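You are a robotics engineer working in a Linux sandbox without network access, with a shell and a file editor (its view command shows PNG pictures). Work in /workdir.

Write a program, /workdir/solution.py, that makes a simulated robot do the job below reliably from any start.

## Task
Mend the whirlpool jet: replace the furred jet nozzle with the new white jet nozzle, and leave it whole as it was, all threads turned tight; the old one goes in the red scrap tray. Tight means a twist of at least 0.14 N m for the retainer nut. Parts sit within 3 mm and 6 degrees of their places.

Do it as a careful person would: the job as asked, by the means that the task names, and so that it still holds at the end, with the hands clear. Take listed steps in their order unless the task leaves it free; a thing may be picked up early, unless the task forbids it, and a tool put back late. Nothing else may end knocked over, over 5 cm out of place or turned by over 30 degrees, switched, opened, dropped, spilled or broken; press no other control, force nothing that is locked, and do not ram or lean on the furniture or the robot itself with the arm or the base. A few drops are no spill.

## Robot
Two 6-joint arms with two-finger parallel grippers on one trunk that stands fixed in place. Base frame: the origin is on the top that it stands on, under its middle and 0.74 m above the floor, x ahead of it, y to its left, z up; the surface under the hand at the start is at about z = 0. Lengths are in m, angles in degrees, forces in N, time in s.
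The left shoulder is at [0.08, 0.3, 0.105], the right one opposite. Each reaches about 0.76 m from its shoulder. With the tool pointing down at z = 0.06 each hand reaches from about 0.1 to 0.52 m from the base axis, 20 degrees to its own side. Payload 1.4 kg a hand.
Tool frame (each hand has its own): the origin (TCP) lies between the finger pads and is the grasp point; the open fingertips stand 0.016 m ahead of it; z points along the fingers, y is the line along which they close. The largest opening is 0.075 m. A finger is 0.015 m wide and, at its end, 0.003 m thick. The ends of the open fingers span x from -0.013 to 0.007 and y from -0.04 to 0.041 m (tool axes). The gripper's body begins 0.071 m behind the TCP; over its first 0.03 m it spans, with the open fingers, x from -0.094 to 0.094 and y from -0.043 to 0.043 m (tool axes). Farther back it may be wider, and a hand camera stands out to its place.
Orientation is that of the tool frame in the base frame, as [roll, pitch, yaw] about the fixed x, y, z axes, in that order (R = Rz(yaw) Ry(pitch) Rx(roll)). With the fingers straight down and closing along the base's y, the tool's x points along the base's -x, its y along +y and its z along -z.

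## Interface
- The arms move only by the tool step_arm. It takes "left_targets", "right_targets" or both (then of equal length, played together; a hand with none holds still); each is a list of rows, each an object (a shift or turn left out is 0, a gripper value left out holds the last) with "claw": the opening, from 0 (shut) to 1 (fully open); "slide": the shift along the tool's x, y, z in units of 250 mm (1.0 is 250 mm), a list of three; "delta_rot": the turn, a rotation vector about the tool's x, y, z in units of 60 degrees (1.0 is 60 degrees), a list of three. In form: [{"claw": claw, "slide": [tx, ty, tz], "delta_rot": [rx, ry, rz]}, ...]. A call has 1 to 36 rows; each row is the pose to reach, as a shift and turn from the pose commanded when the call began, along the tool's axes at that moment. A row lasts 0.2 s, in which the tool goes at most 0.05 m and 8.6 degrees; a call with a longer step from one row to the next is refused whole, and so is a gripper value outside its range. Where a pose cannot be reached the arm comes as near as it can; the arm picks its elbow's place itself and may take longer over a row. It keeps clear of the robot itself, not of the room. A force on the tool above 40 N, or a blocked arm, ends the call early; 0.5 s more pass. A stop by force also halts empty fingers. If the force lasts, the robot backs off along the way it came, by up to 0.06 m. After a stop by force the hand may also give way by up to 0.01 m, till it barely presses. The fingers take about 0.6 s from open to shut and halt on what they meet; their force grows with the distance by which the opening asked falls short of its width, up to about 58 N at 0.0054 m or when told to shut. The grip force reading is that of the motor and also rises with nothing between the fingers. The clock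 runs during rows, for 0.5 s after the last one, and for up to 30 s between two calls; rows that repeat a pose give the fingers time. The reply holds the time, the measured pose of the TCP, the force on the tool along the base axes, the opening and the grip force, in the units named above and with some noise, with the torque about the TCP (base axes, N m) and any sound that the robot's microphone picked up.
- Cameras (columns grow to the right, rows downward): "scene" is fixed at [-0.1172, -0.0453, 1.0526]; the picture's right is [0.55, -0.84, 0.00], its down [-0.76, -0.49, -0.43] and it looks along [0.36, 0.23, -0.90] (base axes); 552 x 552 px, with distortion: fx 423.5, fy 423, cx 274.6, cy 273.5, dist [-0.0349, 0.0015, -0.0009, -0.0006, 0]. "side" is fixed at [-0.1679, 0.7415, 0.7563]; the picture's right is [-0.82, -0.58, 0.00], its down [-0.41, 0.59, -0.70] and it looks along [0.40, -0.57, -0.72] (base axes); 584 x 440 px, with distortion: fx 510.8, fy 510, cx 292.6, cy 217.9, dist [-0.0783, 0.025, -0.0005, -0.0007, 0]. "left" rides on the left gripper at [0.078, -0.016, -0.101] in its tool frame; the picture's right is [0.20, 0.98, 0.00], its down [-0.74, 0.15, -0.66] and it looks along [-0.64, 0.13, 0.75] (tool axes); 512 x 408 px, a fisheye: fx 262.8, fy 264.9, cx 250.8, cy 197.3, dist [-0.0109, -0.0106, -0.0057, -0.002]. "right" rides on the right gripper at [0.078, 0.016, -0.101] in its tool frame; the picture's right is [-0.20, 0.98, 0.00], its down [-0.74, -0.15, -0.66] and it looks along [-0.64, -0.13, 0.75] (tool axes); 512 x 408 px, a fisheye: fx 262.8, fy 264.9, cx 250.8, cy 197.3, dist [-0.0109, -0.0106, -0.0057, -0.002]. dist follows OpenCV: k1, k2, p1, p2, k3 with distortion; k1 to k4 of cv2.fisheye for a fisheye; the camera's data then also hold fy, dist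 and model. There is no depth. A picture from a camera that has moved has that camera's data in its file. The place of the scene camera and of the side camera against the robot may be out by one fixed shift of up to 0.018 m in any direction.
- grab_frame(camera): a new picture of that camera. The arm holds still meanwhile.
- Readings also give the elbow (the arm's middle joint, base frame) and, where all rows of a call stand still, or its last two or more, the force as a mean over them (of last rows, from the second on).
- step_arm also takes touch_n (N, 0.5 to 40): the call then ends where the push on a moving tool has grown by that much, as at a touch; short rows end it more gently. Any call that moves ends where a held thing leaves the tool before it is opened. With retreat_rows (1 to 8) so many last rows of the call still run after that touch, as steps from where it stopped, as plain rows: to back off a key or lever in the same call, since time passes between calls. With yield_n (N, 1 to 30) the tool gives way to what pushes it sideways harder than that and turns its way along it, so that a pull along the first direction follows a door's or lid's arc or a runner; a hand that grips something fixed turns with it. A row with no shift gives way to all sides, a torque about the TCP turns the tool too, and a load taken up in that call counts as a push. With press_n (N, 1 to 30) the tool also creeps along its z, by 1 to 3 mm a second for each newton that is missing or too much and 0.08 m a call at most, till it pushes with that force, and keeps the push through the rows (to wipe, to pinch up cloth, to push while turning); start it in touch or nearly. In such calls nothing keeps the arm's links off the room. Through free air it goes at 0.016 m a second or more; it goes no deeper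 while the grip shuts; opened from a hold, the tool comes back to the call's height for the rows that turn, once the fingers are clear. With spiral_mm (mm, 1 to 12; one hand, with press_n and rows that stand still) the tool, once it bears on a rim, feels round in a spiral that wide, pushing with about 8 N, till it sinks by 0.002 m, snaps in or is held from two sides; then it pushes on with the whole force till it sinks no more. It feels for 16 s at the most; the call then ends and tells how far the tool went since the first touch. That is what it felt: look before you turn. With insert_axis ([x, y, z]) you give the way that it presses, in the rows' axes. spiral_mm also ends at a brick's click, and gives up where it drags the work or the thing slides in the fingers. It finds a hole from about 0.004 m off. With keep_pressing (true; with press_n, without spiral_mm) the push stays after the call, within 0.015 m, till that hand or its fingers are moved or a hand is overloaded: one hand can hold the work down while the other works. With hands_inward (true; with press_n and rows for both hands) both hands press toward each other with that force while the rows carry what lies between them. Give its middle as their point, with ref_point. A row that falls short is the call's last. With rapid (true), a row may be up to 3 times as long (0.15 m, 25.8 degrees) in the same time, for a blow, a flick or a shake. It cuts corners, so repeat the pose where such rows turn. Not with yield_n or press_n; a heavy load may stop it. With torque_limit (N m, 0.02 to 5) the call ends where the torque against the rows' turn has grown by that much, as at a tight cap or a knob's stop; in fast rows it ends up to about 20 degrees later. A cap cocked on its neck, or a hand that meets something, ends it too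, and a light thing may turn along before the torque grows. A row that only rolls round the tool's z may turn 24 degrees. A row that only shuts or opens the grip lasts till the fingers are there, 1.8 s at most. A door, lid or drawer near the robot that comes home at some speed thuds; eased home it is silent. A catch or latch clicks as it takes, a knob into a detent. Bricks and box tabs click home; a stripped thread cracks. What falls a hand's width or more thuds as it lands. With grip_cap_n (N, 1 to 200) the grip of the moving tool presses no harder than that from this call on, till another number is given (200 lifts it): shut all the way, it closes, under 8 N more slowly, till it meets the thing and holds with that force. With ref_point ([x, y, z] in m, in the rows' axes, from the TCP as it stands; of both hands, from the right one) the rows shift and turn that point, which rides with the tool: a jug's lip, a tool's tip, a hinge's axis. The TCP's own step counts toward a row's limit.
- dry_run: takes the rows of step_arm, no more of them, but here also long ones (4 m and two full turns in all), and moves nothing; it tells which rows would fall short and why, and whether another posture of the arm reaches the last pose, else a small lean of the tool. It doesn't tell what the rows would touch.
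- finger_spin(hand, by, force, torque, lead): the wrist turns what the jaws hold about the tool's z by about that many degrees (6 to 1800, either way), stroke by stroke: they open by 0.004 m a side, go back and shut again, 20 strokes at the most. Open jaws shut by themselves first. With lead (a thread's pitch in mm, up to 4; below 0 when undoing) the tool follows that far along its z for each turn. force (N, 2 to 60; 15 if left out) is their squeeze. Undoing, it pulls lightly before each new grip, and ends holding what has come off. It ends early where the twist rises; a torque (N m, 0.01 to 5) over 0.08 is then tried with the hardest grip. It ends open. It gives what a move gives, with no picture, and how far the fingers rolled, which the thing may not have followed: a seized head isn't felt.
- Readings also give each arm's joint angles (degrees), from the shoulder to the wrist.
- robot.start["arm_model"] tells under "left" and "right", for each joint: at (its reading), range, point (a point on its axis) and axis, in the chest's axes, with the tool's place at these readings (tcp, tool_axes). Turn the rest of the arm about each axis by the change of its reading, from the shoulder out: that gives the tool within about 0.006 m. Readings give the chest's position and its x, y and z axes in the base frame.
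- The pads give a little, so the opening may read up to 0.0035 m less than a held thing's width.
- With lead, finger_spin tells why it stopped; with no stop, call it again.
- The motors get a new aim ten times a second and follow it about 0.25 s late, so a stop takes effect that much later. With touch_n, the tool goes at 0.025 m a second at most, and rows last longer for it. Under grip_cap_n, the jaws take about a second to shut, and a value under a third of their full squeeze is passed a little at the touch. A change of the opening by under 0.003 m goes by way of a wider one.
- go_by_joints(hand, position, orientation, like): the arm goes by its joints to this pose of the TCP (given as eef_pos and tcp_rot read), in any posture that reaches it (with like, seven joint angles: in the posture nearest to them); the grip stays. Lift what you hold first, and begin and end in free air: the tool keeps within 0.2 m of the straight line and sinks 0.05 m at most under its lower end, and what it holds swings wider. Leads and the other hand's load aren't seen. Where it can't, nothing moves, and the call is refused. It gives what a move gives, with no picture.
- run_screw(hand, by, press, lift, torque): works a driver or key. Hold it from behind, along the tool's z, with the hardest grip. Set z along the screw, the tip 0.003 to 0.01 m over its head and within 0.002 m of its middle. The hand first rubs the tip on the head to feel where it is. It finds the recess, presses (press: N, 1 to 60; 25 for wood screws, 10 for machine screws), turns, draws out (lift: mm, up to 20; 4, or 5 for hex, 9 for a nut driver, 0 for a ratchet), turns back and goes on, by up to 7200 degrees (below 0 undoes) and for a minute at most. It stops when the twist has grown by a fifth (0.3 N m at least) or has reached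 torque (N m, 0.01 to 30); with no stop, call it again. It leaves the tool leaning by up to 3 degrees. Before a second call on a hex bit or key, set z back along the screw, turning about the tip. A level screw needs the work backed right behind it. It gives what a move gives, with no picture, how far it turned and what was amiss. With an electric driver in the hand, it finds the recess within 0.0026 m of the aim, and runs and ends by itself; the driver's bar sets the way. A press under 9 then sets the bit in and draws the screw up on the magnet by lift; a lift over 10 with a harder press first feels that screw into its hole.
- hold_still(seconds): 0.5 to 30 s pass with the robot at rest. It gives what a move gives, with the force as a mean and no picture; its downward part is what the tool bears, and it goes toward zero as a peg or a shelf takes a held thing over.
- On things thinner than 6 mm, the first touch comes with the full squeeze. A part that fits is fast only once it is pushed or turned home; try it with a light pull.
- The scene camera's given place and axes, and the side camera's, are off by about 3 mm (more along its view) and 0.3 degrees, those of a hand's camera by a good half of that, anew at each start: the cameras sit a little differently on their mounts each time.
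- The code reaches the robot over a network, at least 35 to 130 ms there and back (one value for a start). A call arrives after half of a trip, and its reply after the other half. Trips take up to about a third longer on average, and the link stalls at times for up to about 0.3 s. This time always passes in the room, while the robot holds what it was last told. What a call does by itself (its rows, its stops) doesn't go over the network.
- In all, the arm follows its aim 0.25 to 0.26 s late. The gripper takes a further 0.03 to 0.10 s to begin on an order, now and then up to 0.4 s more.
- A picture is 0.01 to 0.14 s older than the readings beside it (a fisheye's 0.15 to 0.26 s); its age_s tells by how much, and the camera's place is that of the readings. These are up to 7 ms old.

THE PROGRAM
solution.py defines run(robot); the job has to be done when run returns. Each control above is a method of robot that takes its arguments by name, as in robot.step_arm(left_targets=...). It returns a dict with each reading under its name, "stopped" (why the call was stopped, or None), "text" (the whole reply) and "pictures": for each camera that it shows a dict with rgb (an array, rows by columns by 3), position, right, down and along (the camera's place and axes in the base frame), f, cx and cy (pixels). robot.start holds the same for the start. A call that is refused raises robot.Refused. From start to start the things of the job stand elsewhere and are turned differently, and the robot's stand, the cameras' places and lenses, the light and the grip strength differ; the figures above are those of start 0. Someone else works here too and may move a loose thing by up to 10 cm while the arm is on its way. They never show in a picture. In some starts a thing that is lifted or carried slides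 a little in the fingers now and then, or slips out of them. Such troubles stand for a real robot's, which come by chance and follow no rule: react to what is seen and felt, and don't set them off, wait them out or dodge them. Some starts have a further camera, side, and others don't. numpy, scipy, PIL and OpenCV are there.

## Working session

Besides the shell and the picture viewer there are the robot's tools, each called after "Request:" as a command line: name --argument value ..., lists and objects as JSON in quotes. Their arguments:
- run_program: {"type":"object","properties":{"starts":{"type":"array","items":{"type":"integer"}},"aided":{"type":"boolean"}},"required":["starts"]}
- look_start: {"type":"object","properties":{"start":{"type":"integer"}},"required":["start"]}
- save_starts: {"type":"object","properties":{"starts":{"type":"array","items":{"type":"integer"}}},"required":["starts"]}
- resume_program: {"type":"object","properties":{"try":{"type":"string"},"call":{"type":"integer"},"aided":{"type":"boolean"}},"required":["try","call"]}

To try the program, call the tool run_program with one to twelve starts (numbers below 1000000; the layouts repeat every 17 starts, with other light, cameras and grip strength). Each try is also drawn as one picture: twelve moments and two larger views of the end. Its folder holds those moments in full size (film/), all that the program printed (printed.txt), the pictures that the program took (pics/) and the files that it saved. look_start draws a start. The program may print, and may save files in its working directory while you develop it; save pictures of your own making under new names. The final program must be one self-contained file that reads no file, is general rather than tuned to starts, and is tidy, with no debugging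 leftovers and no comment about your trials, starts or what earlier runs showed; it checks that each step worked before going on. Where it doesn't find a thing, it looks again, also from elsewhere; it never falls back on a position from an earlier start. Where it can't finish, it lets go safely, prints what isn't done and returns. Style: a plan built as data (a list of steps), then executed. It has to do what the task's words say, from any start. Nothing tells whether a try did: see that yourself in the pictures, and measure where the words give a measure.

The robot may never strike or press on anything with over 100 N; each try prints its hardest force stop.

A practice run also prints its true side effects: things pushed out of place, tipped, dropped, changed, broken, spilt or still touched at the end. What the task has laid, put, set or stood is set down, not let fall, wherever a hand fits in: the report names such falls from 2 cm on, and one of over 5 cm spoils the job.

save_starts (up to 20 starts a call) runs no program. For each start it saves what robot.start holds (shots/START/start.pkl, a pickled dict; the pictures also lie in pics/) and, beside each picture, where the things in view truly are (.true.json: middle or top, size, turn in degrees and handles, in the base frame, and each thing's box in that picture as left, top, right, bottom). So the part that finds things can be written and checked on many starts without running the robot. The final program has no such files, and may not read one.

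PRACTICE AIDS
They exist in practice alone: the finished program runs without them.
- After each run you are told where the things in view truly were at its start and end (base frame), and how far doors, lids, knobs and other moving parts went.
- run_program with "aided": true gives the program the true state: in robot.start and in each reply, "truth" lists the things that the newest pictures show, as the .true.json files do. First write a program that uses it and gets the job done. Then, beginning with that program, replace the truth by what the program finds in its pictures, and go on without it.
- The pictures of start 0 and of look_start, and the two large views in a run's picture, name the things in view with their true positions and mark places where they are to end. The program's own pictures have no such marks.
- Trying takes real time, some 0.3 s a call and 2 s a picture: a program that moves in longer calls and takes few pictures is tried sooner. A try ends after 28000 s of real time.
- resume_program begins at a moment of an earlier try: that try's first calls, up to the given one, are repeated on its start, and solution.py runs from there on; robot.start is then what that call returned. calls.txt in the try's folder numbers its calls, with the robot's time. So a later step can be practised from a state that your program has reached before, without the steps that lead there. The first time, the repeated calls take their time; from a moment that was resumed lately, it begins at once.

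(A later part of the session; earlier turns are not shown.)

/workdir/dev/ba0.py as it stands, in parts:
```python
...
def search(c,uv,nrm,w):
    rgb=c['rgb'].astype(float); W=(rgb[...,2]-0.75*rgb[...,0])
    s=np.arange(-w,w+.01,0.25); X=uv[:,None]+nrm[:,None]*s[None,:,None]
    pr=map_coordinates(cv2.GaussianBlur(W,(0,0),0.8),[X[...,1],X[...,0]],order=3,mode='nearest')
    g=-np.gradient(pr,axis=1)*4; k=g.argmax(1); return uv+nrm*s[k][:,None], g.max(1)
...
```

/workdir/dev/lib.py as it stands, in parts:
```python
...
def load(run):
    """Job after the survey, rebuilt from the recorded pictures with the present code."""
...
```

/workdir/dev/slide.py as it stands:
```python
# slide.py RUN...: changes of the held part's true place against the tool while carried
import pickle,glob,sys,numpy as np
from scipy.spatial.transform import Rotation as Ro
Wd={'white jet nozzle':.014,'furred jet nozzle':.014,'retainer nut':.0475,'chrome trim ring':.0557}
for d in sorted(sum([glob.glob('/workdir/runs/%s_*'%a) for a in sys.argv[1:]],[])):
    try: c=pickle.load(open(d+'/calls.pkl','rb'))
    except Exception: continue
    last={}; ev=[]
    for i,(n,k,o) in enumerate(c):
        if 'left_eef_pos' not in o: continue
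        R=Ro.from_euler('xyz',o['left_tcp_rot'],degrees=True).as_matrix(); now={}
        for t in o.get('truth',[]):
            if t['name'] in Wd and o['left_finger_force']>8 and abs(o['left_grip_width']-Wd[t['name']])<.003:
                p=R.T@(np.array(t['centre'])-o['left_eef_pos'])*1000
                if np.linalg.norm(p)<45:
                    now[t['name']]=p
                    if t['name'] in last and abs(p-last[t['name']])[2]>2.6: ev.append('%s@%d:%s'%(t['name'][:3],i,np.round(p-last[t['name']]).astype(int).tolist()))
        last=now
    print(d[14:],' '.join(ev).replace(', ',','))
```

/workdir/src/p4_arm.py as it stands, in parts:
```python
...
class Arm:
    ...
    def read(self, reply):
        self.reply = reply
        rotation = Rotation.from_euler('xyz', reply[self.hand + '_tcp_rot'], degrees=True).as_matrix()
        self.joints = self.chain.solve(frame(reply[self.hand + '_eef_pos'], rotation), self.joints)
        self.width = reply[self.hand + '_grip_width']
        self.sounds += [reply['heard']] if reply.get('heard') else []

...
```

Request:
run_program --starts '[48,50,54,55,56,57,58,59]' --aided true

```text
start 48: the program ran to its end; ended at 617 s after 501 calls; force stops 0; side effects: none; picture: runs/029_start48/film.png
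truly, at the start (base frame, m): white jet nozzle middle [0.149, 0.02, 0.018], turned 107.0 degrees; retainer nut middle [0.28, 0.137, 0.074], turned -90.0 degrees; chrome trim ring middle [0.28, 0.137, 0.073], turned -90.0 degrees; furred jet nozzle middle [0.28, 0.137, 0.083], turned -90.0 degrees; jet scrap top [0.243, 0.308, 0.004], turned -78.0 degrees; white mosaic tile middle [0.358, -0.238, 0.006], turned -87.0 degrees; green mosaic tile middle [0.438, -0.238, 0.006], turned -88.0 degrees; green mosaic tile middle [0.278, -0.238, 0.006], turned -95.0 degrees; blue mosaic tile middle [0.358, -0.153, 0.006], turned -86.0 degrees; blue mosaic tile middle [0.438, -0.153, 0.006], turned -92.0 degrees; red scrap tray middle [0.243, 0.308, 0.013], turned -78.0 degrees; drain leaflet middle [0.594, -0.393, 0.133], turned -90.0 degrees; white mosaic tile middle [0.278, -0.153, 0.006], turned -93.0 degrees; drain cover middle [0.41, -0.483, 0.004], turned -90.0 degrees; jet leaflet middle [0.526, 0.098, 0.133], turned -89.0 degrees; spacer block middle [0.195, -0.253, 0.007], turned 0.0 degrees
truly, at the end (base frame, m): white jet nozzle middle [0.28, 0.137, 0.083], turned 142.0 degrees; retainer nut middle [0.28, 0.137, 0.074], turned -32.0 degrees; chrome trim ring middle [0.28, 0.137, 0.073], turned -110.0 degrees; furred jet nozzle middle [0.242, 0.306, 0.022], turned -50.0 degrees; jet scrap top [0.243, 0.308, 0.004], turned -78.0 degrees; white mosaic tile middle [0.358, -0.238, 0.006], turned -87.0 degrees; green mosaic tile middle [0.438, -0.238, 0.006], turned -88.0 degrees; green mosaic tile middle [0.278, -0.238, 0.006], turned -95.0 degrees; blue mosaic tile middle [0.358, -0.153, 0.006], turned -86.0 degrees; blue mosaic tile middle [0.438, -0.153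, 0.006], turned -92.0 degrees; drain leaflet middle [0.594, -0.393, 0.133], turned -90.0 degrees; white mosaic tile middle [0.278, -0.153, 0.006], turned -93.0 degrees; drain cover middle [0.41, -0.483, 0.004], turned -90.0 degrees; red scrap tray middle [0.243, 0.308, 0.013], turned -78.0 degrees; spacer block middle [0.195, -0.253, 0.007], turned 0.0 degrees; spacer block middle [0.195, -0.353, 0.007], turned 0.0 degrees

start 50: the program ran to its end; ended at 621 s after 485 calls; force stops 0; side effects: none; picture: runs/029_start50/film.png
truly, at the start (base frame, m): white jet nozzle middle [0.205, 0.165, 0.018], turned 177.0 degrees; retainer nut middle [0.28, 0.137, 0.074], turned -90.0 degrees; chrome trim ring middle [0.28, 0.137, 0.073], turned -90.0 degrees; furred jet nozzle middle [0.28, 0.137, 0.083], turned -90.0 degrees; jet scrap top [0.093, 0.137, 0.004], turned -19.0 degrees; white mosaic tile middle [0.358, -0.238, 0.006], turned -87.0 degrees; green mosaic tile middle [0.438, -0.238, 0.006], turned -88.0 degrees; green mosaic tile middle [0.278, -0.238, 0.006], turned -95.0 degrees; blue mosaic tile middle [0.358, -0.153, 0.006], turned -86.0 degrees; blue mosaic tile middle [0.438, -0.153, 0.006], turned -92.0 degrees; drain leaflet middle [0.594, -0.393, 0.133], turned -90.0 degrees; white mosaic tile middle [0.278, -0.153, 0.006], turned -93.0 degrees; drain cover middle [0.41, -0.483, 0.004], turned -90.0 degrees; spacer block middle [0.195, -0.253, 0.007], turned 0.0 degrees; jet leaflet middle [0.572, 0.122, 0.133], turned -90.0 degrees; spacer block middle [0.195, -0.353, 0.007], turned 0.0 degrees
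truly, at the end (base frame, m): white jet nozzle middle [0.28, 0.138, 0.083], turned -57.0 degrees; retainer nut middle [0.28, 0.137, 0.074], turned -38.0 degrees; chrome trim ring middle [0.28, 0.137, 0.073], turned -90.0 degrees; furred jet nozzle middle [0.093, 0.143, 0.022], turned -129.0 degrees; jet scrap top [0.093, 0.137, 0.004], turned -19.0 degrees; green mosaic tile middle [0.438, -0.238, 0.006], turned -88.0 degrees; white mosaic tile middle [0.358, -0.238, 0.006], turned -87.0 degrees; green mosaic tile middle [0.278, -0.238, 0.006], turned -95.0 degrees; blue mosaic tile middle [0.438, -0.153, 0.006], turned -92.0 degrees; blue mosaic tile middle [0.358, -0.153, 0.006], turned -86.0 degrees; drain leaflet middle [0.594, -0.393, 0.133], turned -90.0 degrees; white mosaic tile middle [0.278, -0.153, 0.006], turned -93.0 degrees; drain cover middle [0.41, -0.483, 0.004], turned -90.0 degrees; spacer block middle [0.195, -0.253, 0.007], turned 0.0 degrees; red scrap tray middle [0.093, 0.137, 0.013], turned -19.0 degrees; spacer block middle [0.195, -0.353, 0.007], turned 0.0 degrees

start 54: the simulator could not run this start; take another

start 55: the program ran to its end; ended at 642 s after 491 calls; force stops 0; side effects: none; picture: runs/029_start55/film.png
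truly, at the start (base frame, m): white jet nozzle middle [0.386, 0.008, 0.018], turned 63.0 degrees; retainer nut middle [0.28, 0.137, 0.074], turned -90.0 degrees; chrome trim ring middle [0.28, 0.137, 0.073], turned -90.0 degrees; furred jet nozzle middle [0.28, 0.137, 0.083], turned -90.0 degrees; jet scrap top [0.251, 0.296, 0.004], turned -102.0 degrees; green mosaic tile middle [0.438, -0.238, 0.006], turned -88.0 degrees; white mosaic tile middle [0.358, -0.238, 0.006], turned -87.0 degrees; green mosaic tile middle [0.278, -0.238, 0.006], turned -95.0 degrees; red scrap tray middle [0.251, 0.296, 0.013], turned -102.0 degrees; blue mosaic tile middle [0.438, -0.153, 0.006], turned -92.0 degrees; blue mosaic tile middle [0.358, -0.153, 0.006], turned -86.0 degrees; drain leaflet middle [0.594, -0.393, 0.133], turned -90.0 degrees; white mosaic tile middle [0.278, -0.153, 0.006], turned -93.0 degrees; drain cover middle [0.41, -0.483, 0.004], turned -90.0 degrees; spacer block middle [0.195, -0.253, 0.007], turned 0.0 degrees; spacer block middle [0.195, -0.353, 0.007], turned 0.0 degrees
truly, at the end (base frame, m): white jet nozzle middle [0.28, 0.137, 0.083], turned 68.0 degrees; retainer nut middle [0.28, 0.137, 0.074], turned 25.0 degrees; chrome trim ring middle [0.28, 0.137, 0.073], turned -100.0 degrees; furred jet nozzle middle [0.251, 0.296, 0.022], turned -53.0 degrees; jet scrap top [0.251, 0.296, 0.004], turned -102.0 degrees; green mosaic tile middle [0.438, -0.238, 0.006], turned -88.0 degrees; white mosaic tile middle [0.358, -0.238, 0.006], turned -87.0 degrees; green mosaic tile middle [0.278, -0.238, 0.006], turned -95.0 degrees; blue mosaic tile middle [0.438, -0.153, 0.006], turned -92.0 degrees; blue mosaic tile middle [0.358, -0.153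, 0.006], turned -86.0 degrees; drain leaflet middle [0.594, -0.393, 0.133], turned -90.0 degrees; red scrap tray middle [0.251, 0.296, 0.013], turned -102.0 degrees; white mosaic tile middle [0.278, -0.153, 0.006], turned -93.0 degrees; drain cover middle [0.41, -0.483, 0.004], turned -90.0 degrees; spacer block middle [0.195, -0.253, 0.007], turned 0.0 degrees; spacer block middle [0.195, -0.353, 0.007], turned 0.0 degrees

start 56: the program ran to its end; ended at 652 s after 494 calls; force stops 0; side effects: none; picture: runs/029_start56/film.png
truly, at the start (base frame, m): white jet nozzle middle [0.15, 0.395, 0.018], turned 64.0 degrees; chrome trim ring middle [0.23, 0.287, 0.073], turned -90.0 degrees; furred jet nozzle middle [0.23, 0.287, 0.083], turned -90.0 degrees; jet scrap top [0.274, 0.433, 0.004], turned -97.0 degrees; jet leaflet middle [0.503, 0.272, 0.133], turned -94.0 degrees; drain cover middle [0.36, -0.333, 0.004], turned -90.0 degrees; drain leaflet middle [0.544, -0.243, 0.133], turned -90.0 degrees; red scrap tray middle [0.274, 0.433, 0.013], turned -97.0 degrees; green mosaic tile middle [0.388, -0.088, 0.006], turned -88.0 degrees; white mosaic tile middle [0.308, -0.088, 0.006], turned -87.0 degrees; green mosaic tile middle [0.228, -0.088, 0.006], turned -95.0 degrees; spacer block middle [0.145, -0.203, 0.007], turned 0.0 degrees; blue mosaic tile middle [0.388, -0.003, 0.006], turned -92.0 degrees; blue mosaic tile middle [0.308, -0.003, 0.006], turned -86.0 degrees; spacer block middle [0.145, -0.103, 0.007], turned 0.0 degrees; white mosaic tile middle [0.228, -0.003, 0.006], turned -93.0 degrees
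truly, at the end (base frame, m): white jet nozzle middle [0.23, 0.287, 0.083], turned 71.0 degrees; retainer nut middle [0.23, 0.287, 0.074], turned -21.0 degrees; chrome trim ring middle [0.23, 0.287, 0.073], turned -91.0 degrees; furred jet nozzle middle [0.275, 0.432, 0.022], turned -94.0 degrees; jet scrap top [0.274, 0.433, 0.004], turned -97.0 degrees; drain cover middle [0.36, -0.333, 0.004], turned -90.0 degrees; drain leaflet middle [0.544, -0.243, 0.133], turned -90.0 degrees; red scrap tray middle [0.274, 0.433, 0.013], turned -97.0 degrees; green mosaic tile middle [0.388, -0.088, 0.006], turned -88.0 degrees; white mosaic tile middle [0.308, -0.088, 0.006], turned -87.0 degrees; jet leaflet middle [0.503, 0.272, 0.133], turned -94.0 degrees; green mosaic tile middle [0.228, -0.088, 0.006], turned -95.0 degrees; spacer block middle [0.145, -0.203, 0.007], turned 0.0 degrees; blue mosaic tile middle [0.388, -0.003, 0.006], turned -92.0 degrees; white mosaic tile middle [0.228, -0.003, 0.006], turned -93.0 degrees; blue mosaic tile middle [0.308, -0.003, 0.006], turned -86.0 degrees

start 57: the program ran to its end; ended at 807 s after 640 calls; force stops 0; side effects: none; picture: runs/029_start57/film.png
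truly, at the start (base frame, m): white jet nozzle middle [0.287, 0.216, 0.018], turned 140.0 degrees; retainer nut middle [0.28, 0.337, 0.074], turned -90.0 degrees; chrome trim ring middle [0.28, 0.337, 0.073], turned -90.0 degrees; furred jet nozzle middle [0.28, 0.337, 0.083], turned -90.0 degrees; jet scrap top [0.212, 0.489, 0.004], turned -95.0 degrees; drain cover middle [0.41, -0.283, 0.004], turned -90.0 degrees; jet leaflet middle [0.524, 0.312, 0.133], turned -93.0 degrees; drain leaflet middle [0.594, -0.193, 0.133], turned -90.0 degrees; spacer block middle [0.195, -0.153, 0.007], turned 0.0 degrees; blue mosaic tile middle [0.358, 0.047, 0.006], turned -86.0 degrees; blue mosaic tile middle [0.438, 0.047, 0.006], turned -92.0 degrees; white mosaic tile middle [0.358, -0.038, 0.006], turned -87.0 degrees; green mosaic tile middle [0.438, -0.038, 0.006], turned -88.0 degrees; red scrap tray middle [0.212, 0.489, 0.013], turned -95.0 degrees; white mosaic tile middle [0.278, 0.047, 0.006], turned -93.0 degrees; green mosaic tile middle [0.278, -0.038, 0.006], turned -95.0 degrees
truly, at the end (base frame, m): white jet nozzle middle [0.28, 0.337, 0.083], turned 172.0 degrees; retainer nut middle [0.28, 0.337, 0.074], turned -36.0 degrees; chrome trim ring middle [0.28, 0.337, 0.073], turned -91.0 degrees; furred jet nozzle middle [0.19, 0.49, 0.022], turned -154.0 degrees; jet scrap top [0.212, 0.49, 0.004], turned -95.0 degrees; drain cover middle [0.41, -0.283, 0.004], turned -90.0 degrees; drain leaflet middle [0.594, -0.193, 0.133], turned -90.0 degrees; red scrap tray middle [0.212, 0.49, 0.013], turned -95.0 degrees; jet leaflet middle [0.524, 0.312, 0.133], turned -93.0 degrees; spacer block middle [0.195, -0.153, 0.007], turned 0.0 degrees; white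 mosaic tile middle [0.358, -0.038, 0.006], turned -87.0 degrees; green mosaic tile middle [0.438, -0.038, 0.006], turned -88.0 degrees; green mosaic tile middle [0.278, -0.038, 0.006], turned -95.0 degrees; white mosaic tile middle [0.278, 0.047, 0.006], turned -93.0 degrees; hair basket middle [0.2, 0.047, 0.023], turned -90.0 degrees; spacer block middle [0.195, -0.053, 0.007], turned 0.0 degrees

start 58: the program ran to its end; ended at 584 s after 464 calls; force stops 0; side effects: none; picture: runs/029_start58/film.png
truly, at the start (base frame, m): white jet nozzle middle [0.349, 0.127, 0.018], turned 0.0 degrees; retainer nut middle [0.28, 0.137, 0.074], turned -90.0 degrees; chrome trim ring middle [0.28, 0.137, 0.073], turned -90.0 degrees; furred jet nozzle middle [0.28, 0.137, 0.083], turned -90.0 degrees; jet scrap top [0.26, 0.284, 0.004], turned -94.0 degrees; red scrap tray middle [0.26, 0.284, 0.013], turned -94.0 degrees; white mosaic tile middle [0.358, -0.238, 0.006], turned -87.0 degrees; green mosaic tile middle [0.438, -0.238, 0.006], turned -88.0 degrees; green mosaic tile middle [0.278, -0.238, 0.006], turned -95.0 degrees; blue mosaic tile middle [0.358, -0.153, 0.006], turned -86.0 degrees; blue mosaic tile middle [0.438, -0.153, 0.006], turned -92.0 degrees; drain leaflet middle [0.594, -0.393, 0.133], turned -90.0 degrees; white mosaic tile middle [0.278, -0.153, 0.006], turned -93.0 degrees; drain cover middle [0.41, -0.483, 0.004], turned -90.0 degrees; spacer block middle [0.195, -0.253, 0.007], turned 0.0 degrees; spacer block middle [0.195, -0.353, 0.007], turned 0.0 degrees
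truly, at the end (base frame, m): white jet nozzle middle [0.28, 0.138, 0.083], turned -5.0 degrees; retainer nut middle [0.28, 0.137, 0.074], turned -24.0 degrees; chrome trim ring middle [0.28, 0.137, 0.073], turned -90.0 degrees; furred jet nozzle middle [0.262, 0.282, 0.022], turned -56.0 degrees; jet scrap top [0.26, 0.284, 0.004], turned -94.0 degrees; white mosaic tile middle [0.358, -0.238, 0.006], turned -87.0 degrees; green mosaic tile middle [0.438, -0.238, 0.006], turned -88.0 degrees; green mosaic tile middle [0.278, -0.238, 0.006], turned -95.0 degrees; blue mosaic tile middle [0.358, -0.153, 0.006], turned -86.0 degrees; blue mosaic tile middle [0.438, -0.153, 0.006], turned -92.0 degrees; red scrap tray middle [0.26, 0.284, 0.013], turned -94.0 degrees; drain leaflet middle [0.594, -0.393, 0.133], turned -90.0 degrees; white mosaic tile middle [0.278, -0.153, 0.006], turned -93.0 degrees; drain cover middle [0.41, -0.483, 0.004], turned -90.0 degrees; jet leaflet middle [0.506, 0.12, 0.133], turned -81.0 degrees; spacer block middle [0.195, -0.253, 0.007], turned 0.0 degrees

start 59: the program ran to its end; ended at 745 s after 556 calls; force stops 0; side effects: none; picture: runs/029_start59/film.png
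truly, at the start (base frame, m): white jet nozzle middle [0.252, 0.084, 0.018], turned -63.0 degrees; chrome trim ring middle [0.23, 0.287, 0.073], turned -90.0 degrees; furred jet nozzle middle [0.23, 0.287, 0.083], turned -90.0 degrees; jet scrap top [0.225, 0.439, 0.004], turned -74.0 degrees; jet leaflet middle [0.5, 0.282, 0.133], turned -80.0 degrees; drain cover middle [0.36, -0.333, 0.004], turned -90.0 degrees; drain leaflet middle [0.544, -0.243, 0.133], turned -90.0 degrees; green mosaic tile middle [0.388, -0.088, 0.006], turned -88.0 degrees; white mosaic tile middle [0.308, -0.088, 0.006], turned -87.0 degrees; red scrap tray middle [0.225, 0.439, 0.013], turned -74.0 degrees; green mosaic tile middle [0.228, -0.088, 0.006], turned -95.0 degrees; spacer block middle [0.145, -0.203, 0.007], turned 0.0 degrees; blue mosaic tile middle [0.388, -0.003, 0.006], turned -92.0 degrees; blue mosaic tile middle [0.308, -0.003, 0.006], turned -86.0 degrees; spacer block middle [0.145, -0.103, 0.007], turned 0.0 degrees; white mosaic tile middle [0.228, -0.003, 0.006], turned -93.0 degrees
truly, at the end (base frame, m): white jet nozzle middle [0.23, 0.287, 0.083], turned -21.0 degrees; retainer nut middle [0.23, 0.287, 0.074], turned -44.0 degrees; chrome trim ring middle [0.23, 0.287, 0.073], turned -80.0 degrees; furred jet nozzle middle [0.205, 0.432, 0.022], turned -118.0 degrees; jet scrap top [0.225, 0.439, 0.004], turned -74.0 degrees; drain cover middle [0.36, -0.333, 0.004], turned -90.0 degrees; drain leaflet middle [0.544, -0.243, 0.133], turned -90.0 degrees; red scrap tray middle [0.225, 0.439, 0.013], turned -74.0 degrees; green mosaic tile middle [0.388, -0.088, 0.006], turned -88.0 degrees; white mosaic tile middle [0.308, -0.088, 0.006], turned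 -87.0 degrees; jet leaflet middle [0.5, 0.282, 0.133], turned -80.0 degrees; green mosaic tile middle [0.228, -0.088, 0.006], turned -95.0 degrees; spacer block middle [0.145, -0.203, 0.007], turned 0.0 degrees; blue mosaic tile middle [0.388, -0.003, 0.006], turned -92.0 degrees; blue mosaic tile middle [0.308, -0.003, 0.006], turned -86.0 degrees; white mosaic tile middle [0.228, -0.003, 0.006], turned -93.0 degrees
```

```bash
cd /workdir && cp -r src dev/src_029 && python3 dev/ev.py 029; python3 dev/slide.py 029; grep -E "^\[[0-9]+\] +(=====|rub|plan_grip|confirm|sits|tighten|likely)" runs/029_start57/log.txt | cut -c1-150 | sed 's/  */ /g'
```

```text
## 029_start48 calls 502 t617 lower 1 4 -5 -2 -1 24 -3 | 
## 029_start50 calls 486 t621 lower 5 -1 -1 -1 6 -1 -3 | 
## 029_start55 calls 492 t642 lower -1 1 -3 -1 5 -3 | W tilt23@261
## 029_start56 calls 495 t652 lower 0 2 -1 -2 8 1 -2 | 
## 029_start57 calls 641 t807 lower -1 -2 0 -1 5 6 7 -1 7 0 22 -2 | 
     [432] screw the retainer nut on tight: the retainer nut does not go into its place
## 029_start58 calls 465 t584 lower 1 1 -2 -0 -1 -3 | 
## 029_start59 calls 557 t745 lower -1 -0 0 -1 14 7 0 26 26 -2 | 
029_start48 chr@68:[4,-6,3] ret@97:[-2,8,-3] ret@110:[-2,7,-3] ret@123:[0,8,-3] ret@138:[-1,8,-3] ret@151:[-2,8,-3] ret@164:[0,8,-3] ret@173:[7,2,3] whi@260:[-4,-2,-3] ret@319:[-7,-1,-3]
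029_start50 ret@310:[3,1,3]
029_start55 ret@168:[5,0,3] ret@314:[-5,2,-3]
029_start56 
029_start57 ret@110:[3,5,3] ret@121:[3,5,3] ret@132:[3,5,3] ret@143:[3,5,3] ret@154:[3,5,3] ret@165:[3,5,3] ret@493:[-3,-5,-3] ret@539:[-4,-5,-3]
029_start58 
029_start59 ret@103:[-4,2,5] ret@118:[-3,3,4] ret@131:[-2,2,4] ret@144:[-2,3,3] ret@145:[-6,-5,-3] ret@157:[-2,3,4] ret@172:[-2,3,3] ret@173:[-6,-5,-3] ret@347:[-7,7,-4] ret@395:[8,2,3] ret@396:[0,-1,-5] ret@407:[0,-2,-5] ret@418:[0,-2,-5] ret@429:[0,-2,-5] ret@440:[0,-2,-4]
[0] ===== find the jet
[20] ===== survey the bench
[50] ===== find the scrap tray
[50] ===== find the white nozzle
[50] likely_places (white nozzle) -> ([287.3 214.9 0. ], [ 2.3 464.9 0. ], [ 82.3 -122.6 0. ])
[51] plan_grip (white nozzle) -> (<[287.3 214.9 0. ] z[0. 0.] y-20>, <[ 0. 0. 40.] z[0. 0.] y180>)
[58] confirm (white nozzle) -> True
[58] ===== pull the trim ring off
[75] ===== put the trim ring aside
[96] ===== unscrew the retainer nut
[169] ===== put the retainer nut aside
[187] ===== take the furred nozzle out
[206] ===== put the furred nozzle in the scrap tray
[233] plan_grip (furred nozzle) -> (<[187.7 490.9 4. ] z[0. 0.] y-31>, <[ 0. 0. 40.] z[0. 0.] y180>)
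[240] confirm (furred nozzle) -> True
[241] ===== seat the white nozzle
[242] plan_grip (white nozzle) -> (<[288.6 213.1 -2.3] z[0. 0.] y-20>, <[ 0. 0. 40.] z[0. 0.] y180>)
[251] confirm (white nozzle) -> True
[252] plan_grip (white nozzle) -> (<[288.8 212.8 -3. ] z[0. 0.] y-20>, <[ 0. 0. 40.] z[0. 0.] y180>)
[294] sits (white nozzle) -> True
[294] ===== screw the retainer nut on tight
[295] plan_grip (retainer nut) -> (<[318.8 132.3 -0.2] z[0. 0.] y17>, <[ 0. 0. 20.5] z[0. 0.] y180>)
[304] confirm (retainer nut) -> True
[305] plan_grip (retainer nut) -> (<[317.9 130.4 -1.2] z[0. 0.] y57>, <[ 0. 0. 20.5] z[0. 0.] y180>)
[356] rub () -> False
[388] rub () -> False
[411] rub () -> False
[435] ===== screw the retainer nut on tight
[436] plan_grip (retainer nut) -> (<[302.8 132.8 0.1] z[0. 0.] y16>, <[ 0. 0. 20.5] z[0. 0.] y180>)
[443] confirm (retainer nut) -> True
[444] plan_grip (retainer nut) -> (<[303.1 131.8 -0.9] z[0. 0.] y15>, <[ 0. 0. 20.5] z[0. 0.] y180>)
[489] rub () -> True
[557] tighten () -> True
[562] sits (retainer nut) -> True
[562] ===== snap the trim ring on
[563] plan_grip (trim ring) -> (<[205.3 179.2 -0.5] z[0. 0.] y-40>, <[ 0. 0. 26.] z[0. 0.] y180>)
[572] confirm (trim ring) -> True
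[573] plan_grip (trim ring) -> (<[205. 179.8 -1. ] z[0. 0.] y-40>, <[ 0. 0. 26.] z[0. 0.] y180>)
[621] rub () -> True
[638] sits (trim ring) -> True
[638] ===== stand clear
```

```bash
cd /workdir && python3 - <<'EOF'
import pickle
c=pickle.load(open('runs/029_start57/calls.pkl','rb'))
seen={}
for n,k,o in c:
    for t in o.get('truth',[]): seen[t['name']]=t
for n in ['jet scrap','red scrap tray','furred jet nozzle','retainer nut','seat ring']:
    print(seen.get(n))
print(list(seen))
EOF
sed -n 75,100p src/p3_things.py; dev/lg.sh 029_start57 318 412 | cut -c1-190 | sed -E 's/ W\[[^ ]* [^ ]* [^ ]*//; s/ R\[[0-9]+ [0-9]+ 17.*//' | grep -v "in_hand"
```

```text
{'name': 'jet scrap', 'top': [0.212, 0.49, 0.004], 'size': [0.079, 0.114], 'yaw': -95.0}
{'name': 'red scrap tray', 'centre': [0.212, 0.49, 0.013], 'size': [0.085, 0.12, 0.026], 'yaw': -95.0, 'tilt': 0, 'foot_top_z': [0.0, 0.026]}
{'name': 'furred jet nozzle', 'centre': [0.19, 0.49, 0.022], 'size': [0.026, 0.026, 0.036], 'yaw': -154.0, 'tilt': 0, 'foot_top_z': [0.004, 0.04]}
{'name': 'retainer nut', 'centre': [0.28, 0.337, 0.074], 'size': [0.049, 0.049, 0.021], 'yaw': -36.0, 'tilt': 0, 'foot_top_z': [0.064, 0.085]}
{'name': 'seat ring', 'centre': [0.28, 0.337, 0.061], 'size': [0.026, 0.026, 0.009], 'yaw': -90.0, 'tilt': 0, 'foot_top_z': [0.056, 0.065]}
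['white jet nozzle', 'retainer nut', 'chrome trim ring', 'furred jet nozzle', 'jet scrap', 'drain cover', 'jet leaflet', 'drain leaflet', 'spacer block', 'blue mosaic tile', 'white mosaic tile', 'green mosaic tile', 'red scrap tray', 'hair basket', 'seat ring']
RING = Part('trim ring', walls=millimetres((28.3, 3.2, 34), (31.8, 0, 3.2)),
            rims=millimetres((28.3, 34), (12.1, 34), (31.8, 0)), ball=(), face=(20 * MM, 34 * MM), colour='foreign',
            grasp=16 * MM, width=55.7 * MM, opening=75 * MM, squeeze=30, seat=0.0)
NUT = Part('retainer nut', walls=millimetres((24.25, 0, 20.4)), rims=millimetres((24.25, 20.4), (10.7, 20.4), (24.25, 0)),
           ball=(), face=(17 * MM, 20 * MM), colour='grey', grasp=10.5 * MM, width=47.5 * MM, opening=68 * MM, squeeze=30,
           seat=8 * MM)
FURRED = nozzle('furred nozzle', 'brown')
WHITE = nozzle('white nozzle', 'white')

PLATE_HALF, PLATE_TOP, PLATE_THICKNESS = np.array([50, 55.9]) * MM, 56 * MM, 3.5 * MM
BOARD_HALF, BOARD_TOP = np.array([51, 77]) * MM, 12 * MM
BOSS_RADIUS, BOSS_HEIGHT = 19.5 * MM, 19 * MM
TRAY_HALF, TRAY_RIM, TRAY_FLOOR = np.array([42.5, 60]) * MM, 26 * MM, 4 * MM


def plate_outline(eye):
    """The plate's border: of a side that faces the eye, the lower edge shows."""
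    corners, pieces = rectangle(PLATE_HALF, 0), []
    for a, b in zip(corners[:-1], corners[1:]):
        facing = np.cross(b - a, Z) @ (eye - a) > 0
        pieces.append(polyline(np.array([a, b]) - facing * PLATE_THICKNESS * Z, 3.5 * MM))
    return joined(pieces)


@dataclass
class Block:
[319] mv t386 n5 <[320.8 130.7 21] z[0.3 -0.4] y-123> lag [-0 -1.8 1 0.4 0 -0.5] F [3.1 -1.9 0.6] Tz 0.01 w 68.0 
[321] mv t388 n5 <[319.4 130.6 20.2] z[0.1 -0.3] y-123> lag [0.1 -1.8 0.9 0.5 -0 -0.5] F [4.7 -1.9 0.5] Tz -0.07 w 68.0 
[323] mv t390 n5 <[319.3 131.5 20] z[0.1 -0.3] y-123> lag [-0 -1.8 1 0.5 -0 -0.5] F [4.4 -2.2 0.3] Tz -0.03 w 68.0 
[324] mv t392 n5 <[317.5 132.4 18.3] z[-0.2 -0.2] y-123> lag [0 -1.7 0.4 0.7 0.1 -0.4] F [4 -2.8 -0.1] Tz -0.01 w 48.2 
[326] mv t394 n8 <[318.8 131 48.7] z[-0.1 -0.3] y-123> lag [0.1 -1.8 -1 0.8 0 -0.5] F [-0.4 0.1 -4.1] Tz 0.00 w 48.2 
[327] look S[280 337 61]/-90/0 N[318 134 41]/-97/0
[327] fit_part (retainer nut) -> (<[319.3 132.2 30.3] z[0 0.1] y57>,0.682)
[330] mv t397 n8 <[317.4 132.4 136.4] z[-0.1 -0.3] y-123> lag [0.2 -1.1 -1.3 0.2 -0.1 -0.5] F [0.9 -1.2 -2.4] Tz 0.03 w 48.2 
[332] mv t400 n13 <[275.6 331.5 132.2] z[-0.1 -0.3] y-73> lag [-0.4 -0.7 -0.3 0.2 -0 -0.2] F [4 0.6 2.6] Tz -0.04 w 48.2 
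[333] look S[280 337 61]/-90/0 N[276 332 124]/-48/0
[333] fit_part (retainer nut) -> (<[275.1 333.1 114.1] z[0.1 -0.1] y106>,0.824)
[333] jet <[280.9 337.3 56.3] z[-1.2 -0.3] y0> held <[-4.5 -3.9 57.5] z[1.3 0.4] y106>
[335] mv t404 n11 <[280.7 336.3 113.4] z[1.3 0.3] y-73> lag [-0.2 -0.8 0.7 0.3 -0.1 -0.8] F [0.7 -1 1.9] Tz -0.01 w 48.2 
[336] look S[280 337 61]/-90/0 N[281 337 105]/-47/1
[336] fit_part (retainer nut) -> (<[280.7 337.8 95.2] z[-1.4 -0.5] y107>,0.748)
[336] jet <[280.5 337.4 55.9] z[-0.7 -0.5] y0> held <[0.7 0.9 38.9] z[-0.5 0.1] y106>
[338] mv t406 n6 <[281 335.1 106] z[0.4 -0.1] y-73> lag [0 -0.5 0.7 0.3 -0.2 -0.8] F [-0.1 0.7 2.6] Tz -0.04 w 48.2 
[339] look S[280 337 61]/-90/0 N[281 337 98]/-47/0
[339] fit_part (retainer nut) -> (<[280.5 336.5 88.1] z[-0.3 -0.2] y106>,0.72)
[339] jet <[280.4 336 56.1] z[-1 -0.2] y-0> held <[0.7 0.7 31.5] z[0.7 0.2] y107>
[341] mv t408 n5 <[280.2 335 103.9] z[1 0.1] y-73> lag [0.2 -1.6 0.6 0.3 -0.1 -0.7] F [4.4 1.6 2.7] Tz 0.02 w 48.2 
[342] look S[280 337 61]/-90/0 N[281 337 96]/-47/1
[342] fit_part (retainer nut) -> (<[280.2 336.5 85.7] z[-1 -0.6] y106>,0.751)
[342] jet <[280.4 336.1 56.4] z[-1.2 -0.2] y-0> held <[0.3 0.4 28.8] z[0.2 -0.1] y107>
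[344] mv t411 n7 <[279.9 335.6 97.7] z[1.1 0.2] y-73> lag [0 -0.8 0.5 0.3 -0.2 -0.8] F [1.7 -0.1 2.3] Tz 0.02 w 48.2 
[346] mv t412 n6 <[281.7 334.2 95] z[1.7 -0.5] y-73> lag [-0.3 -0.8 0.9 0.2 -0.5 -0.5] F [1.2 -0.3 4.1] Tz -0.02 w 48.2 
[348] mv t415 n7 <[281.4 334.9 94.2] z[1.6 -0.2] y-73> lag [-0.3 0.1 1.8 -0.8 1.1 -0.5] F [0.2 0.5 9.9] Tz -0.04 w 48.2 
[348] lower () -> 0.00542
[350] mv t418 n16 <[282.3 334.1 94.8] z[1.6 -0.7] y-73> lag [0 0 -0.6 -0.6 0.5 -1] F [-5.3 -2.6 0.1] Tz 0.06 w 48.2 
[352] mv t422 n16 <[282.9 333.5 94.5] z[1.3 -0.7] y-73> lag [0 -0.1 -0.6 -0.7 0.5 -1.1] F [-5.2 -2.3 0.7] Tz 0.08 w 48.2 
[354] mv t426 n16 <[284 333.2 94.9] z[1.6 -0.8] y-73> lag [0.2 0 -0.6 -0.6 0.8 -0.9] F [-4.8 -2.4 0.9] Tz 0.08 w 48.2 
[356] mv t430 n16 <[284.2 333.3 94.9] z[1.4 -0.7] y-73> lag [0.3 0.1 -0.6 -0.7 0.5 -1] F [-4.8 -2.1 0.4] Tz 0.06 w 48.2 
[356] rub () -> False
[358] mv t433 n11 <[282.7 336.6 115.7] z[1.9 0.2] y-73> lag [-0.2 -1.6 -0.9 1 0.9 -1.2] F [-0.2 -2 -4.3] Tz 0.05 w 48.2 
[359] look S[280 337 61]/-90/0 N[283 337 107]/-47/2
[359] fit_part (retainer nut) -> (<[282.5 338.2 97.8] z[-1.8 -0.5] y106>,0.799)
[359] jet <[280.3 337.7 56.6] z[-1 -0.5] y0> held <[2.8 0.9 40.8] z[-0.7 0.1] y106>
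[361] mv t436 n7 <[279.9 336 109.2] z[1.2 0.4] y-73> lag [0 -0.5 0.6 0.3 0.8 -0.9] F [0.7 0.7 2.6] Tz -0.03 w 48.2 
[362] look S[280 337 61]/-90/0 N[281 337 101]/-47/1
[362] fit_part (retainer nut) -> (<[279.9 337.6 91.2] z[-1.1 -0.8] y106>,0.74)
[362] jet <[280.4 336.9 55.9] z[-1 -0.4] y-0> held <[0.2 0.9 35] z[-0.1 -0.1] y106>
[364] mv t438 n6 <[280.9 335.6 103.4] z[0.8 0.2] y-73> lag [-0.1 -0.4 0.8 0.2 -0.2 -0.9] F [-0.1 0.7 2.7] Tz -0.02 w 48.2 
[365] look S[280 337 61]/-90/0 N[281 337 96]/-47/1
[365] fit_part (retainer nut) -> (<[280.6 337.2 85.5] z[-0.7 -0.7] y106>,0.75)
[365] jet <[280.4 336.1 56] z[-0.8 -0.4] y-0> held <[0.6 1.3 29.5] z[0.2 -0.3] y106>
[367] mv t441 n8 <[282.9 336.9 114.7] z[1.4 0.3] y-73> lag [0.2 -1.7 -0.9 1 -0.1 -0.8] F [-1.1 -0.8 -4.2] Tz 0.00 w 48.2 
[368] look S[280 337 61]/-90/0 N[283 338 106]/-47/1
[368] fit_part (retainer nut) -> (<[282.6 338.4 96.8] z[-1.4 -0.3] y106>,0.765)
[368] jet <[280.6 336.7 56.3] z[-1.1 -0.2] y-0> held <[2.8 1.9 40.4] z[-0.1 -0.7] y106>
[370] mv t443 n7 <[281.1 334.5 108.8] z[1.7 -1] y-73> lag [-0.3 -1.5 0.7 0.4 -0.4 -0.7] F [4.3 0.7 2.2] Tz -0.02 w 48.2 
[371] look S[280 337 61]/-90/0 N[282 335 100]/-47/2
[371] fit_part (retainer nut) -> (<[281.2 335.7 90.6] z[-1.4 0.5] y107>,0.7)
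[371] jet <[280.6 337.1 56.4] z[-1.1 -0.2] y0> held <[1.2 -1.3 34.1] z[-0.3 0.6] y107>
[373] mv t446 n6 <[279.9 336.3 104.1] z[1.3 -0.2] y-73> lag [-0.1 -0.7 0.6 0.3 0.6 -0.8] F [1.9 0.9 3] Tz 0.00 w 48.2 
[374] look S[280 337 61]/-90/0 N[281 337 96]/-47/1
[374] fit_part (retainer nut) -> (<[279.9 337.6 86.4] z[-1.2 -0.3] y107>,0.731)
[374] jet <[280.3 337 56.1] z[-1 -0.4] y-0> held <[0.1 1 30.1] z[-0.1 0] y107>
[376] mv t448 n7 <[280.7 336.4 97.7] z[0.9 -0.4] y-73> lag [-0 -0.4 0.7 0.4 -0.1 -0.8] F [0.8 0.4 2.8] Tz 0.01 w 48.2 
[378] mv t450 n6 <[280.6 336.6 95.3] z[1.6 -0.2] y-73> lag [-0 -1.2 0.7 0.4 0 -0.5] F [4.4 1.9 3.6] Tz -0.02 w 48.2 
[380] mv t452 n7 <[281 336.2 94.5] z[1.6 -0.2] y-73> lag [-0.2 0.3 1.6 -0.6 -0 -0.7] F [-1.2 -0.2 8.2] Tz -0.03 w 48.2 
[380] lower () -> 0.0064
[382] mv t456 n16 <[281.6 336 94.9] z[1.6 -0.4] y-73> lag [0 0.4 -0.8 -0.3 0.2 -1.1] F [-5.2 -2.1 1] Tz 0.00 w 48.0 
[384] mv t460 n16 <[282.6 335.5 94.7] z[1.6 -0.7] y-73> lag [0 0.3 -0.7 -0.4 0.2 -1.2] F [-5.6 -2 0.7] Tz 0.03 w 48.0 
[386] mv t464 n16 <[283.2 334.6 94.9] z[1.6 -0.8] y-73> lag [0.3 0.3 -0.8 -0.4 0.6 -1] F [-5.2 -1.4 0.6] Tz 0.05 w 48.0 
[388] mv t468 n16 <[284.2 333.9 94.5] z[1.6 -0.8] y-73> lag [0.2 0.3 -0.9 -0.3 0.6 -1.3] F [-5.4 -1.9 0.5] Tz 0.07 w 48.0 
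[388] rub () -> False
[390] mv t471 n11 <[281.9 336.8 113.9] z[1.6 0] y-73> lag [-0.4 -1.5 -1.1 1.1 0.7 -1.4] F [0.3 -1.8 -3.9] Tz 0.08 w 48.0 
[391] look S[280 337 61]/-90/0 N[282 337 106]/-47/1
[391] fit_part (retainer nut) -> (<[281.8 338.1 96.1] z[-1.5 -0.4] y107>,0.769)
[391] jet <[280.5 337.6 56.6] z[-1.1 -0.4] y0> held <[2 1 39.4] z[-0.4 -0.1] y107>
[393] mv t473 n6 <[280 335.9 108.7] z[1.3 -0.2] y-73> lag [-0.4 -0.6 0.7 0.2 -0.2 -0.9] F [0.7 -0.9 2] Tz 0.01 w 48.0 
[394] look S[280 337 61]/-90/0 N[281 336 101]/-47/1
[394] fit_part (retainer nut) -> (<[280.2 337.2 91.1] z[-1.4 -0.1] y107>,0.778)
[394] jet <[280.4 337.4 55.9] z[-0.8 -0.4] y0> held <[0 0.3 34.8] z[-0.3 0.1] y107>
[396] mv t476 n6 <[280.7 336 102.3] z[0.9 -0.3] y-73> lag [-0.3 -0.2 0.5 0.5 -0.3 -1] F [0.2 -0.1 2.2] Tz 0.02 w 48.0 
[397] look S[280 337 61]/-90/0 N[281 337 95]/-47/1
[397] fit_part (retainer nut) -> (<[280.9 337.2 84.8] z[-1 0] y107>,0.699)
[397] jet <[280.3 337.1 56] z[-0.6 -0.5] y0> held <[0.6 0.6 28.5] z[-0.1 0.3] y107>
[399] mv t478 n7 <[280.8 336.2 97.6] z[1 -0.4] y-73> lag [-0.2 -0.6 0.5 0.5 -0.1 -0.9] F [2.4 -0.4 2.5] Tz 0.04 w 48.0 
[401] mv t480 n7 <[281.4 336.6 94.4] z[0.8 -0.5] y-73> lag [-0.3 -0.3 1.2 -0.1 -0.1 -0.6] F [1.7 0.7 6.5] Tz -0.06 w 48.0 
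[403] mv t482 n7 <[281.2 336.4 94.5] z[1.6 -0.2] y-73> lag [-0.3 -0 1.6 -0.7 -0 -0.7] F [2 0.6 9.7] Tz -0.09 w 48.0 
[403] lower () -> 0.00656
[405] mv t486 n16 <[281.9 336.5 94.6] z[0.9 -0.7] y-73> lag [-0 0.3 -0.8 0 0.1 -0.7] F [-4.3 -2.7 -0.3] Tz 0.03 w 48.0 
[407] mv t490 n16 <[283.1 335.6 94.6] z[1.1 -0.8] y-73> lag [0.2 -0.1 -0.6 -0.3 0.6 -1] F [-5.4 -1.8 -0.6] Tz 0.02 w 48.0 
[409] mv t494 n16 <[284.1 334.7 94.7] z[1.3 -0.6] y-73> lag [-0 0.3 -0.8 -0.2 0.5 -1.4] F [-5.1 -2.1 -0.6] Tz 0.09 w 48.0 
[411] mv t498 n16 <[284.8 333.7 94.6] z[1.2 -0.7] y-73> lag [-0 0.2 -0.8 -0.3 0.6 -1.3] F [-5.5 -2.1 -0.5] Tz 0.07 w 48.0 
[411] rub () -> False
[412] mv t499 n2 <[284.7 334.2 95] z[1.1 -0.9] y-72> lag [-0 -0.9 -0.2 0.5 0 -0.6] F [-0.3 -0.1 -1.7] Tz -0.02 w 48.0 
```

```bash
cd /workdir && cat > dev/ins2.py <<'EOF'
import re,sys,glob,numpy as np
def vec(s): return np.array(s.split(),float)
for key in ('screw the retainer nut on','snap the trim'):
  print(key)
  for d in sorted(sum([glob.glob('/workdir/runs/%s_*'%r) for r in sys.argv[1:]],[])):
    try: L=open(d+'/log.txt').read().split('\n')
    except: continue
    on=False; held=None; mv=None; moves=[]
    for l in L:
        if '=====' in l: on=key in l
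        if not on: continue
        m=re.search(r'mv t\d+ n\d+ <\[([^\]]*)\] z\[([^\]]*)\].*F \[([^\]]*)\]',l)
        if m: mv=vec(m[1]); moves.append((mv,vec(m[2]),vec(m[3])))
        m=re.search(r'jet <\[([^\]]*)\].* y(-?\d+)> held <\[([^\]]*)\] z\[([^\]]*)\]',l)
        if m:
            held=vec(m[3]); a=np.radians(float(m[2])); held[:2]=np.array([[np.cos(a),-np.sin(a)],[np.sin(a),np.cos(a)]])@held[:2]; at=mv; moves=[]; tilt=vec(m[4])
        m=re.search(r'lower \(\) -> (\S+)',l)
        if m and held is not None and held[2]<36:
            print(d[14:],'above %5.1f'%(1000*float(m[1])),'tilt',tilt,' '.join('(%.1f %.1f %.0f)'%tuple(held+p-at) for p,_,_ in moves[:5]))
            held=None
        m=re.search(r'rub \(\) -> (\S+)',l)
        if m: print('      rub',m[1])
EOF
python3 dev/ins2.py 027 028 029 | sed 's/  */ /g'
```

```text
screw the retainer nut on
027_start37 above -1.0 tilt [-0.2 -0.7] (0.6 0.9 23) (0.2 0.3 20) (0.6 1.6 13) (0.4 1.4 13)
027_start40 above 5.8 tilt [ 0.3 -0.2] (1.1 -0.2 26) (0.9 1.8 21) (2.1 0.7 20)
 rub True
027_start41 above 0.9 tilt [ 0.3 -0.4] (-1.0 0.4 26) (-0.5 0.4 18) (0.1 1.5 16) (0.0 1.3 15)
027_start43 above 0.5 tilt [0.3 0.2] (0.5 1.5 25) (0.2 -0.4 18) (0.3 0.8 15) (0.0 0.0 15)
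027_start46 above 6.4 tilt [0.2 0.1] (0.7 -0.5 24) (0.8 -0.2 20) (0.4 -0.5 20)
 rub False
027_start46 above -0.4 tilt [-0.1 -0.2] (0.8 0.2 24) (-0.5 -0.1 19) (0.4 1.1 15) (-0.4 0.6 14)
027_start87 above 6.0 tilt [ 0.2 -0.7] (0.1 -0.2 24) (1.2 -0.8 20) (0.7 -0.7 20)
 rub True
028_start39 above 0.4 tilt [0.4 0.1] (-0.9 1.2 23) (-0.2 1.5 18) (0.3 1.2 15) (0.3 1.2 14)
028_start42 above -1.9 tilt [-1.1 -0.2] (-1.5 0.5 23) (-0.8 -0.2 20) (-0.9 -0.5 20) (-0.4 1.6 13) (-0.1 1.5 13)
028_start47 above -0.1 tilt [ 0.2 -0.1] (-0.4 0.1 26) (-1.5 0.9 21) (-0.0 0.8 14) (0.1 0.7 14)
028_start48 above 13.0 tilt [-0.1 0.1] (-0.7 -0.9 27) (-1.2 -1.0 27)
 rub False
028_start48 above 12.8 tilt [0. 0.] (0.0 0.1 27) (-0.3 -0.3 27)
 rub False
028_start48 above 12.6 tilt [-0.1 -0. ] (-0.3 0.0 27) (-0.2 0.2 27)
 rub False
028_start48 above 5.3 tilt [ 0. -0.1] (-1.1 0.3 23) (-0.9 0.7 20) (-1.5 0.6 19)
 rub False
028_start49 above -0.8 tilt [-0. 0.2] (0.2 -0.1 24) (0.2 -0.2 21) (-0.3 0.1 14) (-0.3 0.2 13)
028_start51 above 0.2 tilt [-0.1 -0.2] (-1.2 -1.0 24) (-0.4 -1.5 20) (-0.2 0.1 14) (-0.1 -0.1 14)
028_start52 above -0.3 tilt [-0.1 -0.2] (0.6 0.6 25) (0.6 0.5 20) (1.1 0.8 17) (0.1 1.0 14)
029_start48 above -0.6 tilt [ 0.1 -0.1] (-1.2 1.2 24) (-0.5 1.7 20) (-0.4 0.8 15) (0.4 1.7 14)
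029_start50 above 6.0 tilt [-0.1 -0.2] (1.3 -0.7 26) (1.6 -0.2 20) (2.1 -0.1 20)
 rub True
029_start55 above 4.9 tilt [ 0.2 -0.1] (0.2 0.5 26) (0.8 0.1 20) (1.9 -0.5 19)
029_start56 above 8.1 tilt [-0.1 0.3] (1.2 -1.7 25) (2.0 -1.8 22) (2.0 -1.8 22)
 rub True
029_start57 above 5.4 tilt [ 0.2 -0.1] (0.0 1.0 23) (1.8 -0.4 20) (1.5 0.3 19)
 rub False
029_start57 above 6.4 tilt [-0.1 0. ] (0.9 1.1 24) (0.8 1.3 21) (1.2 0.9 20)
 rub False
029_start57 above 6.6 tilt [-0.1 0.3] (0.7 0.8 24) (1.3 1.2 21) (1.1 1.0 21)
 rub False
029_start57 above 6.8 tilt [-0.1 -0.3] (0.1 0.4 26) (1.3 -1.4 21) (1.1 -0.9 21)
 rub True
029_start58 above -0.5 tilt [-0. -0.2] (-0.4 0.6 25) (-0.1 0.5 20) (0.1 1.1 15) (0.2 1.0 13)
029_start59 above 14.0 tilt [0.5 0.3] (1.0 -1.9 29)
 rub True
 rub True
snap the trim
027_start37 above 26.7 tilt [-0.2 -0.3] (0.4 -0.1 29)
 rub True
027_start40 above -3.0 tilt [ 0.3 -0.3] (-0.4 0.4 26) (-0.2 0.2 21) (-1.3 0.5 15) (-1.3 -0.1 11) (-1.0 0.5 6)
027_start41 above -2.5 tilt [ 0. -0.3] (-0.6 -0.6 27) (-0.5 -0.7 22) (-0.8 -0.0 16) (-0.2 -1.1 12) (0.2 -0.4 7)
027_start43 above -3.1 tilt [0.2 0.3] (-0.2 -0.9 26) (-0.3 -0.4 21) (-0.1 -1.1 16) (-1.1 -0.9 9) (-0.3 -0.1 5)
027_start46 above 26.3 tilt [ 0.4 -0.3] (0.7 -0.3 29)
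 rub True
027_start87 above -2.5 tilt [0.4 0.3] (0.8 -0.3 27) (0.4 -0.3 21) (0.3 -0.4 17) (0.4 0.1 11) (0.4 -0.5 7)
028_start39 above -2.9 tilt [-0.3 -0.3] (0.6 -0.4 26) (0.5 -0.2 22) (0.3 -0.6 16) (0.5 -0.0 12) (0.2 -1.0 5)
028_start42 above -4.3 tilt [-0.1 -0.6] (0.0 0.4 26) (0.2 -0.2 22) (1.0 0.6 14) (1.3 0.3 12) (0.7 0.8 6)
028_start47 above -2.2 tilt [-0. 1.1] (-0.4 -1.3 27) (0.2 -1.3 22) (0.1 -1.6 17) (0.6 -1.2 12) (0.2 -1.9 7)
028_start49 above 26.2 tilt [-0.1 0.1] (1.0 -1.3 29)
 rub False
028_start49 above -2.7 tilt [-0.1 0. ] (0.4 -0.8 28) (-0.7 -0.5 21) (0.2 -0.9 17) (0.4 -1.2 13) (-0.2 -0.1 7)
028_start51 above 23.9 tilt [-0. 0.1] (1.4 0.0 30) (2.6 0.2 28)
 rub True
028_start52 above -2.3 tilt [-0.3 0.3] (0.1 0.7 27) (0.5 0.4 23) (-0.4 0.3 18) (0.2 -0.3 13) (0.4 0.1 9)
029_start48 above 24.3 tilt [-0.3 0.2] (0.6 -1.1 28) (0.8 -1.1 28)
 rub True
029_start50 above -2.7 tilt [-0.2 -0. ] (-0.1 0.5 28) (-0.1 0.7 22) (0.0 0.7 18) (0.2 0.4 11) (0.3 0.7 6)
029_start55 above -3.3 tilt [-0.4 -0.1] (0.1 -0.3 30) (0.2 -0.2 24) (-0.3 -0.1 19) (0.0 -0.9 14) (-0.3 0.0 9)
029_start56 above -2.2 tilt [0.2 0.5] (-0.2 -0.6 26) (0.2 -0.6 20) (0.1 -1.1 16) (-0.6 -1.0 10) (-0.1 -0.7 6)
029_start57 above 22.5 tilt [-0.1 -0.1] (1.0 -0.1 28) (2.5 0.1 25)
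 rub True
029_start58 above -3.2 tilt [-0. -0.] (-0.8 0.1 29) (-0.0 1.2 23) (-1.0 0.1 18) (-0.4 1.2 12) (-0.5 1.0 8)
029_start59 above 26.4 tilt [-0.1 0. ] (1.7 0.6 30)
 rub False
029_start59 above 25.8 tilt [-0.3 -0.3] (1.3 -0.5 29) (1.5 0.1 29)
 rub True
```

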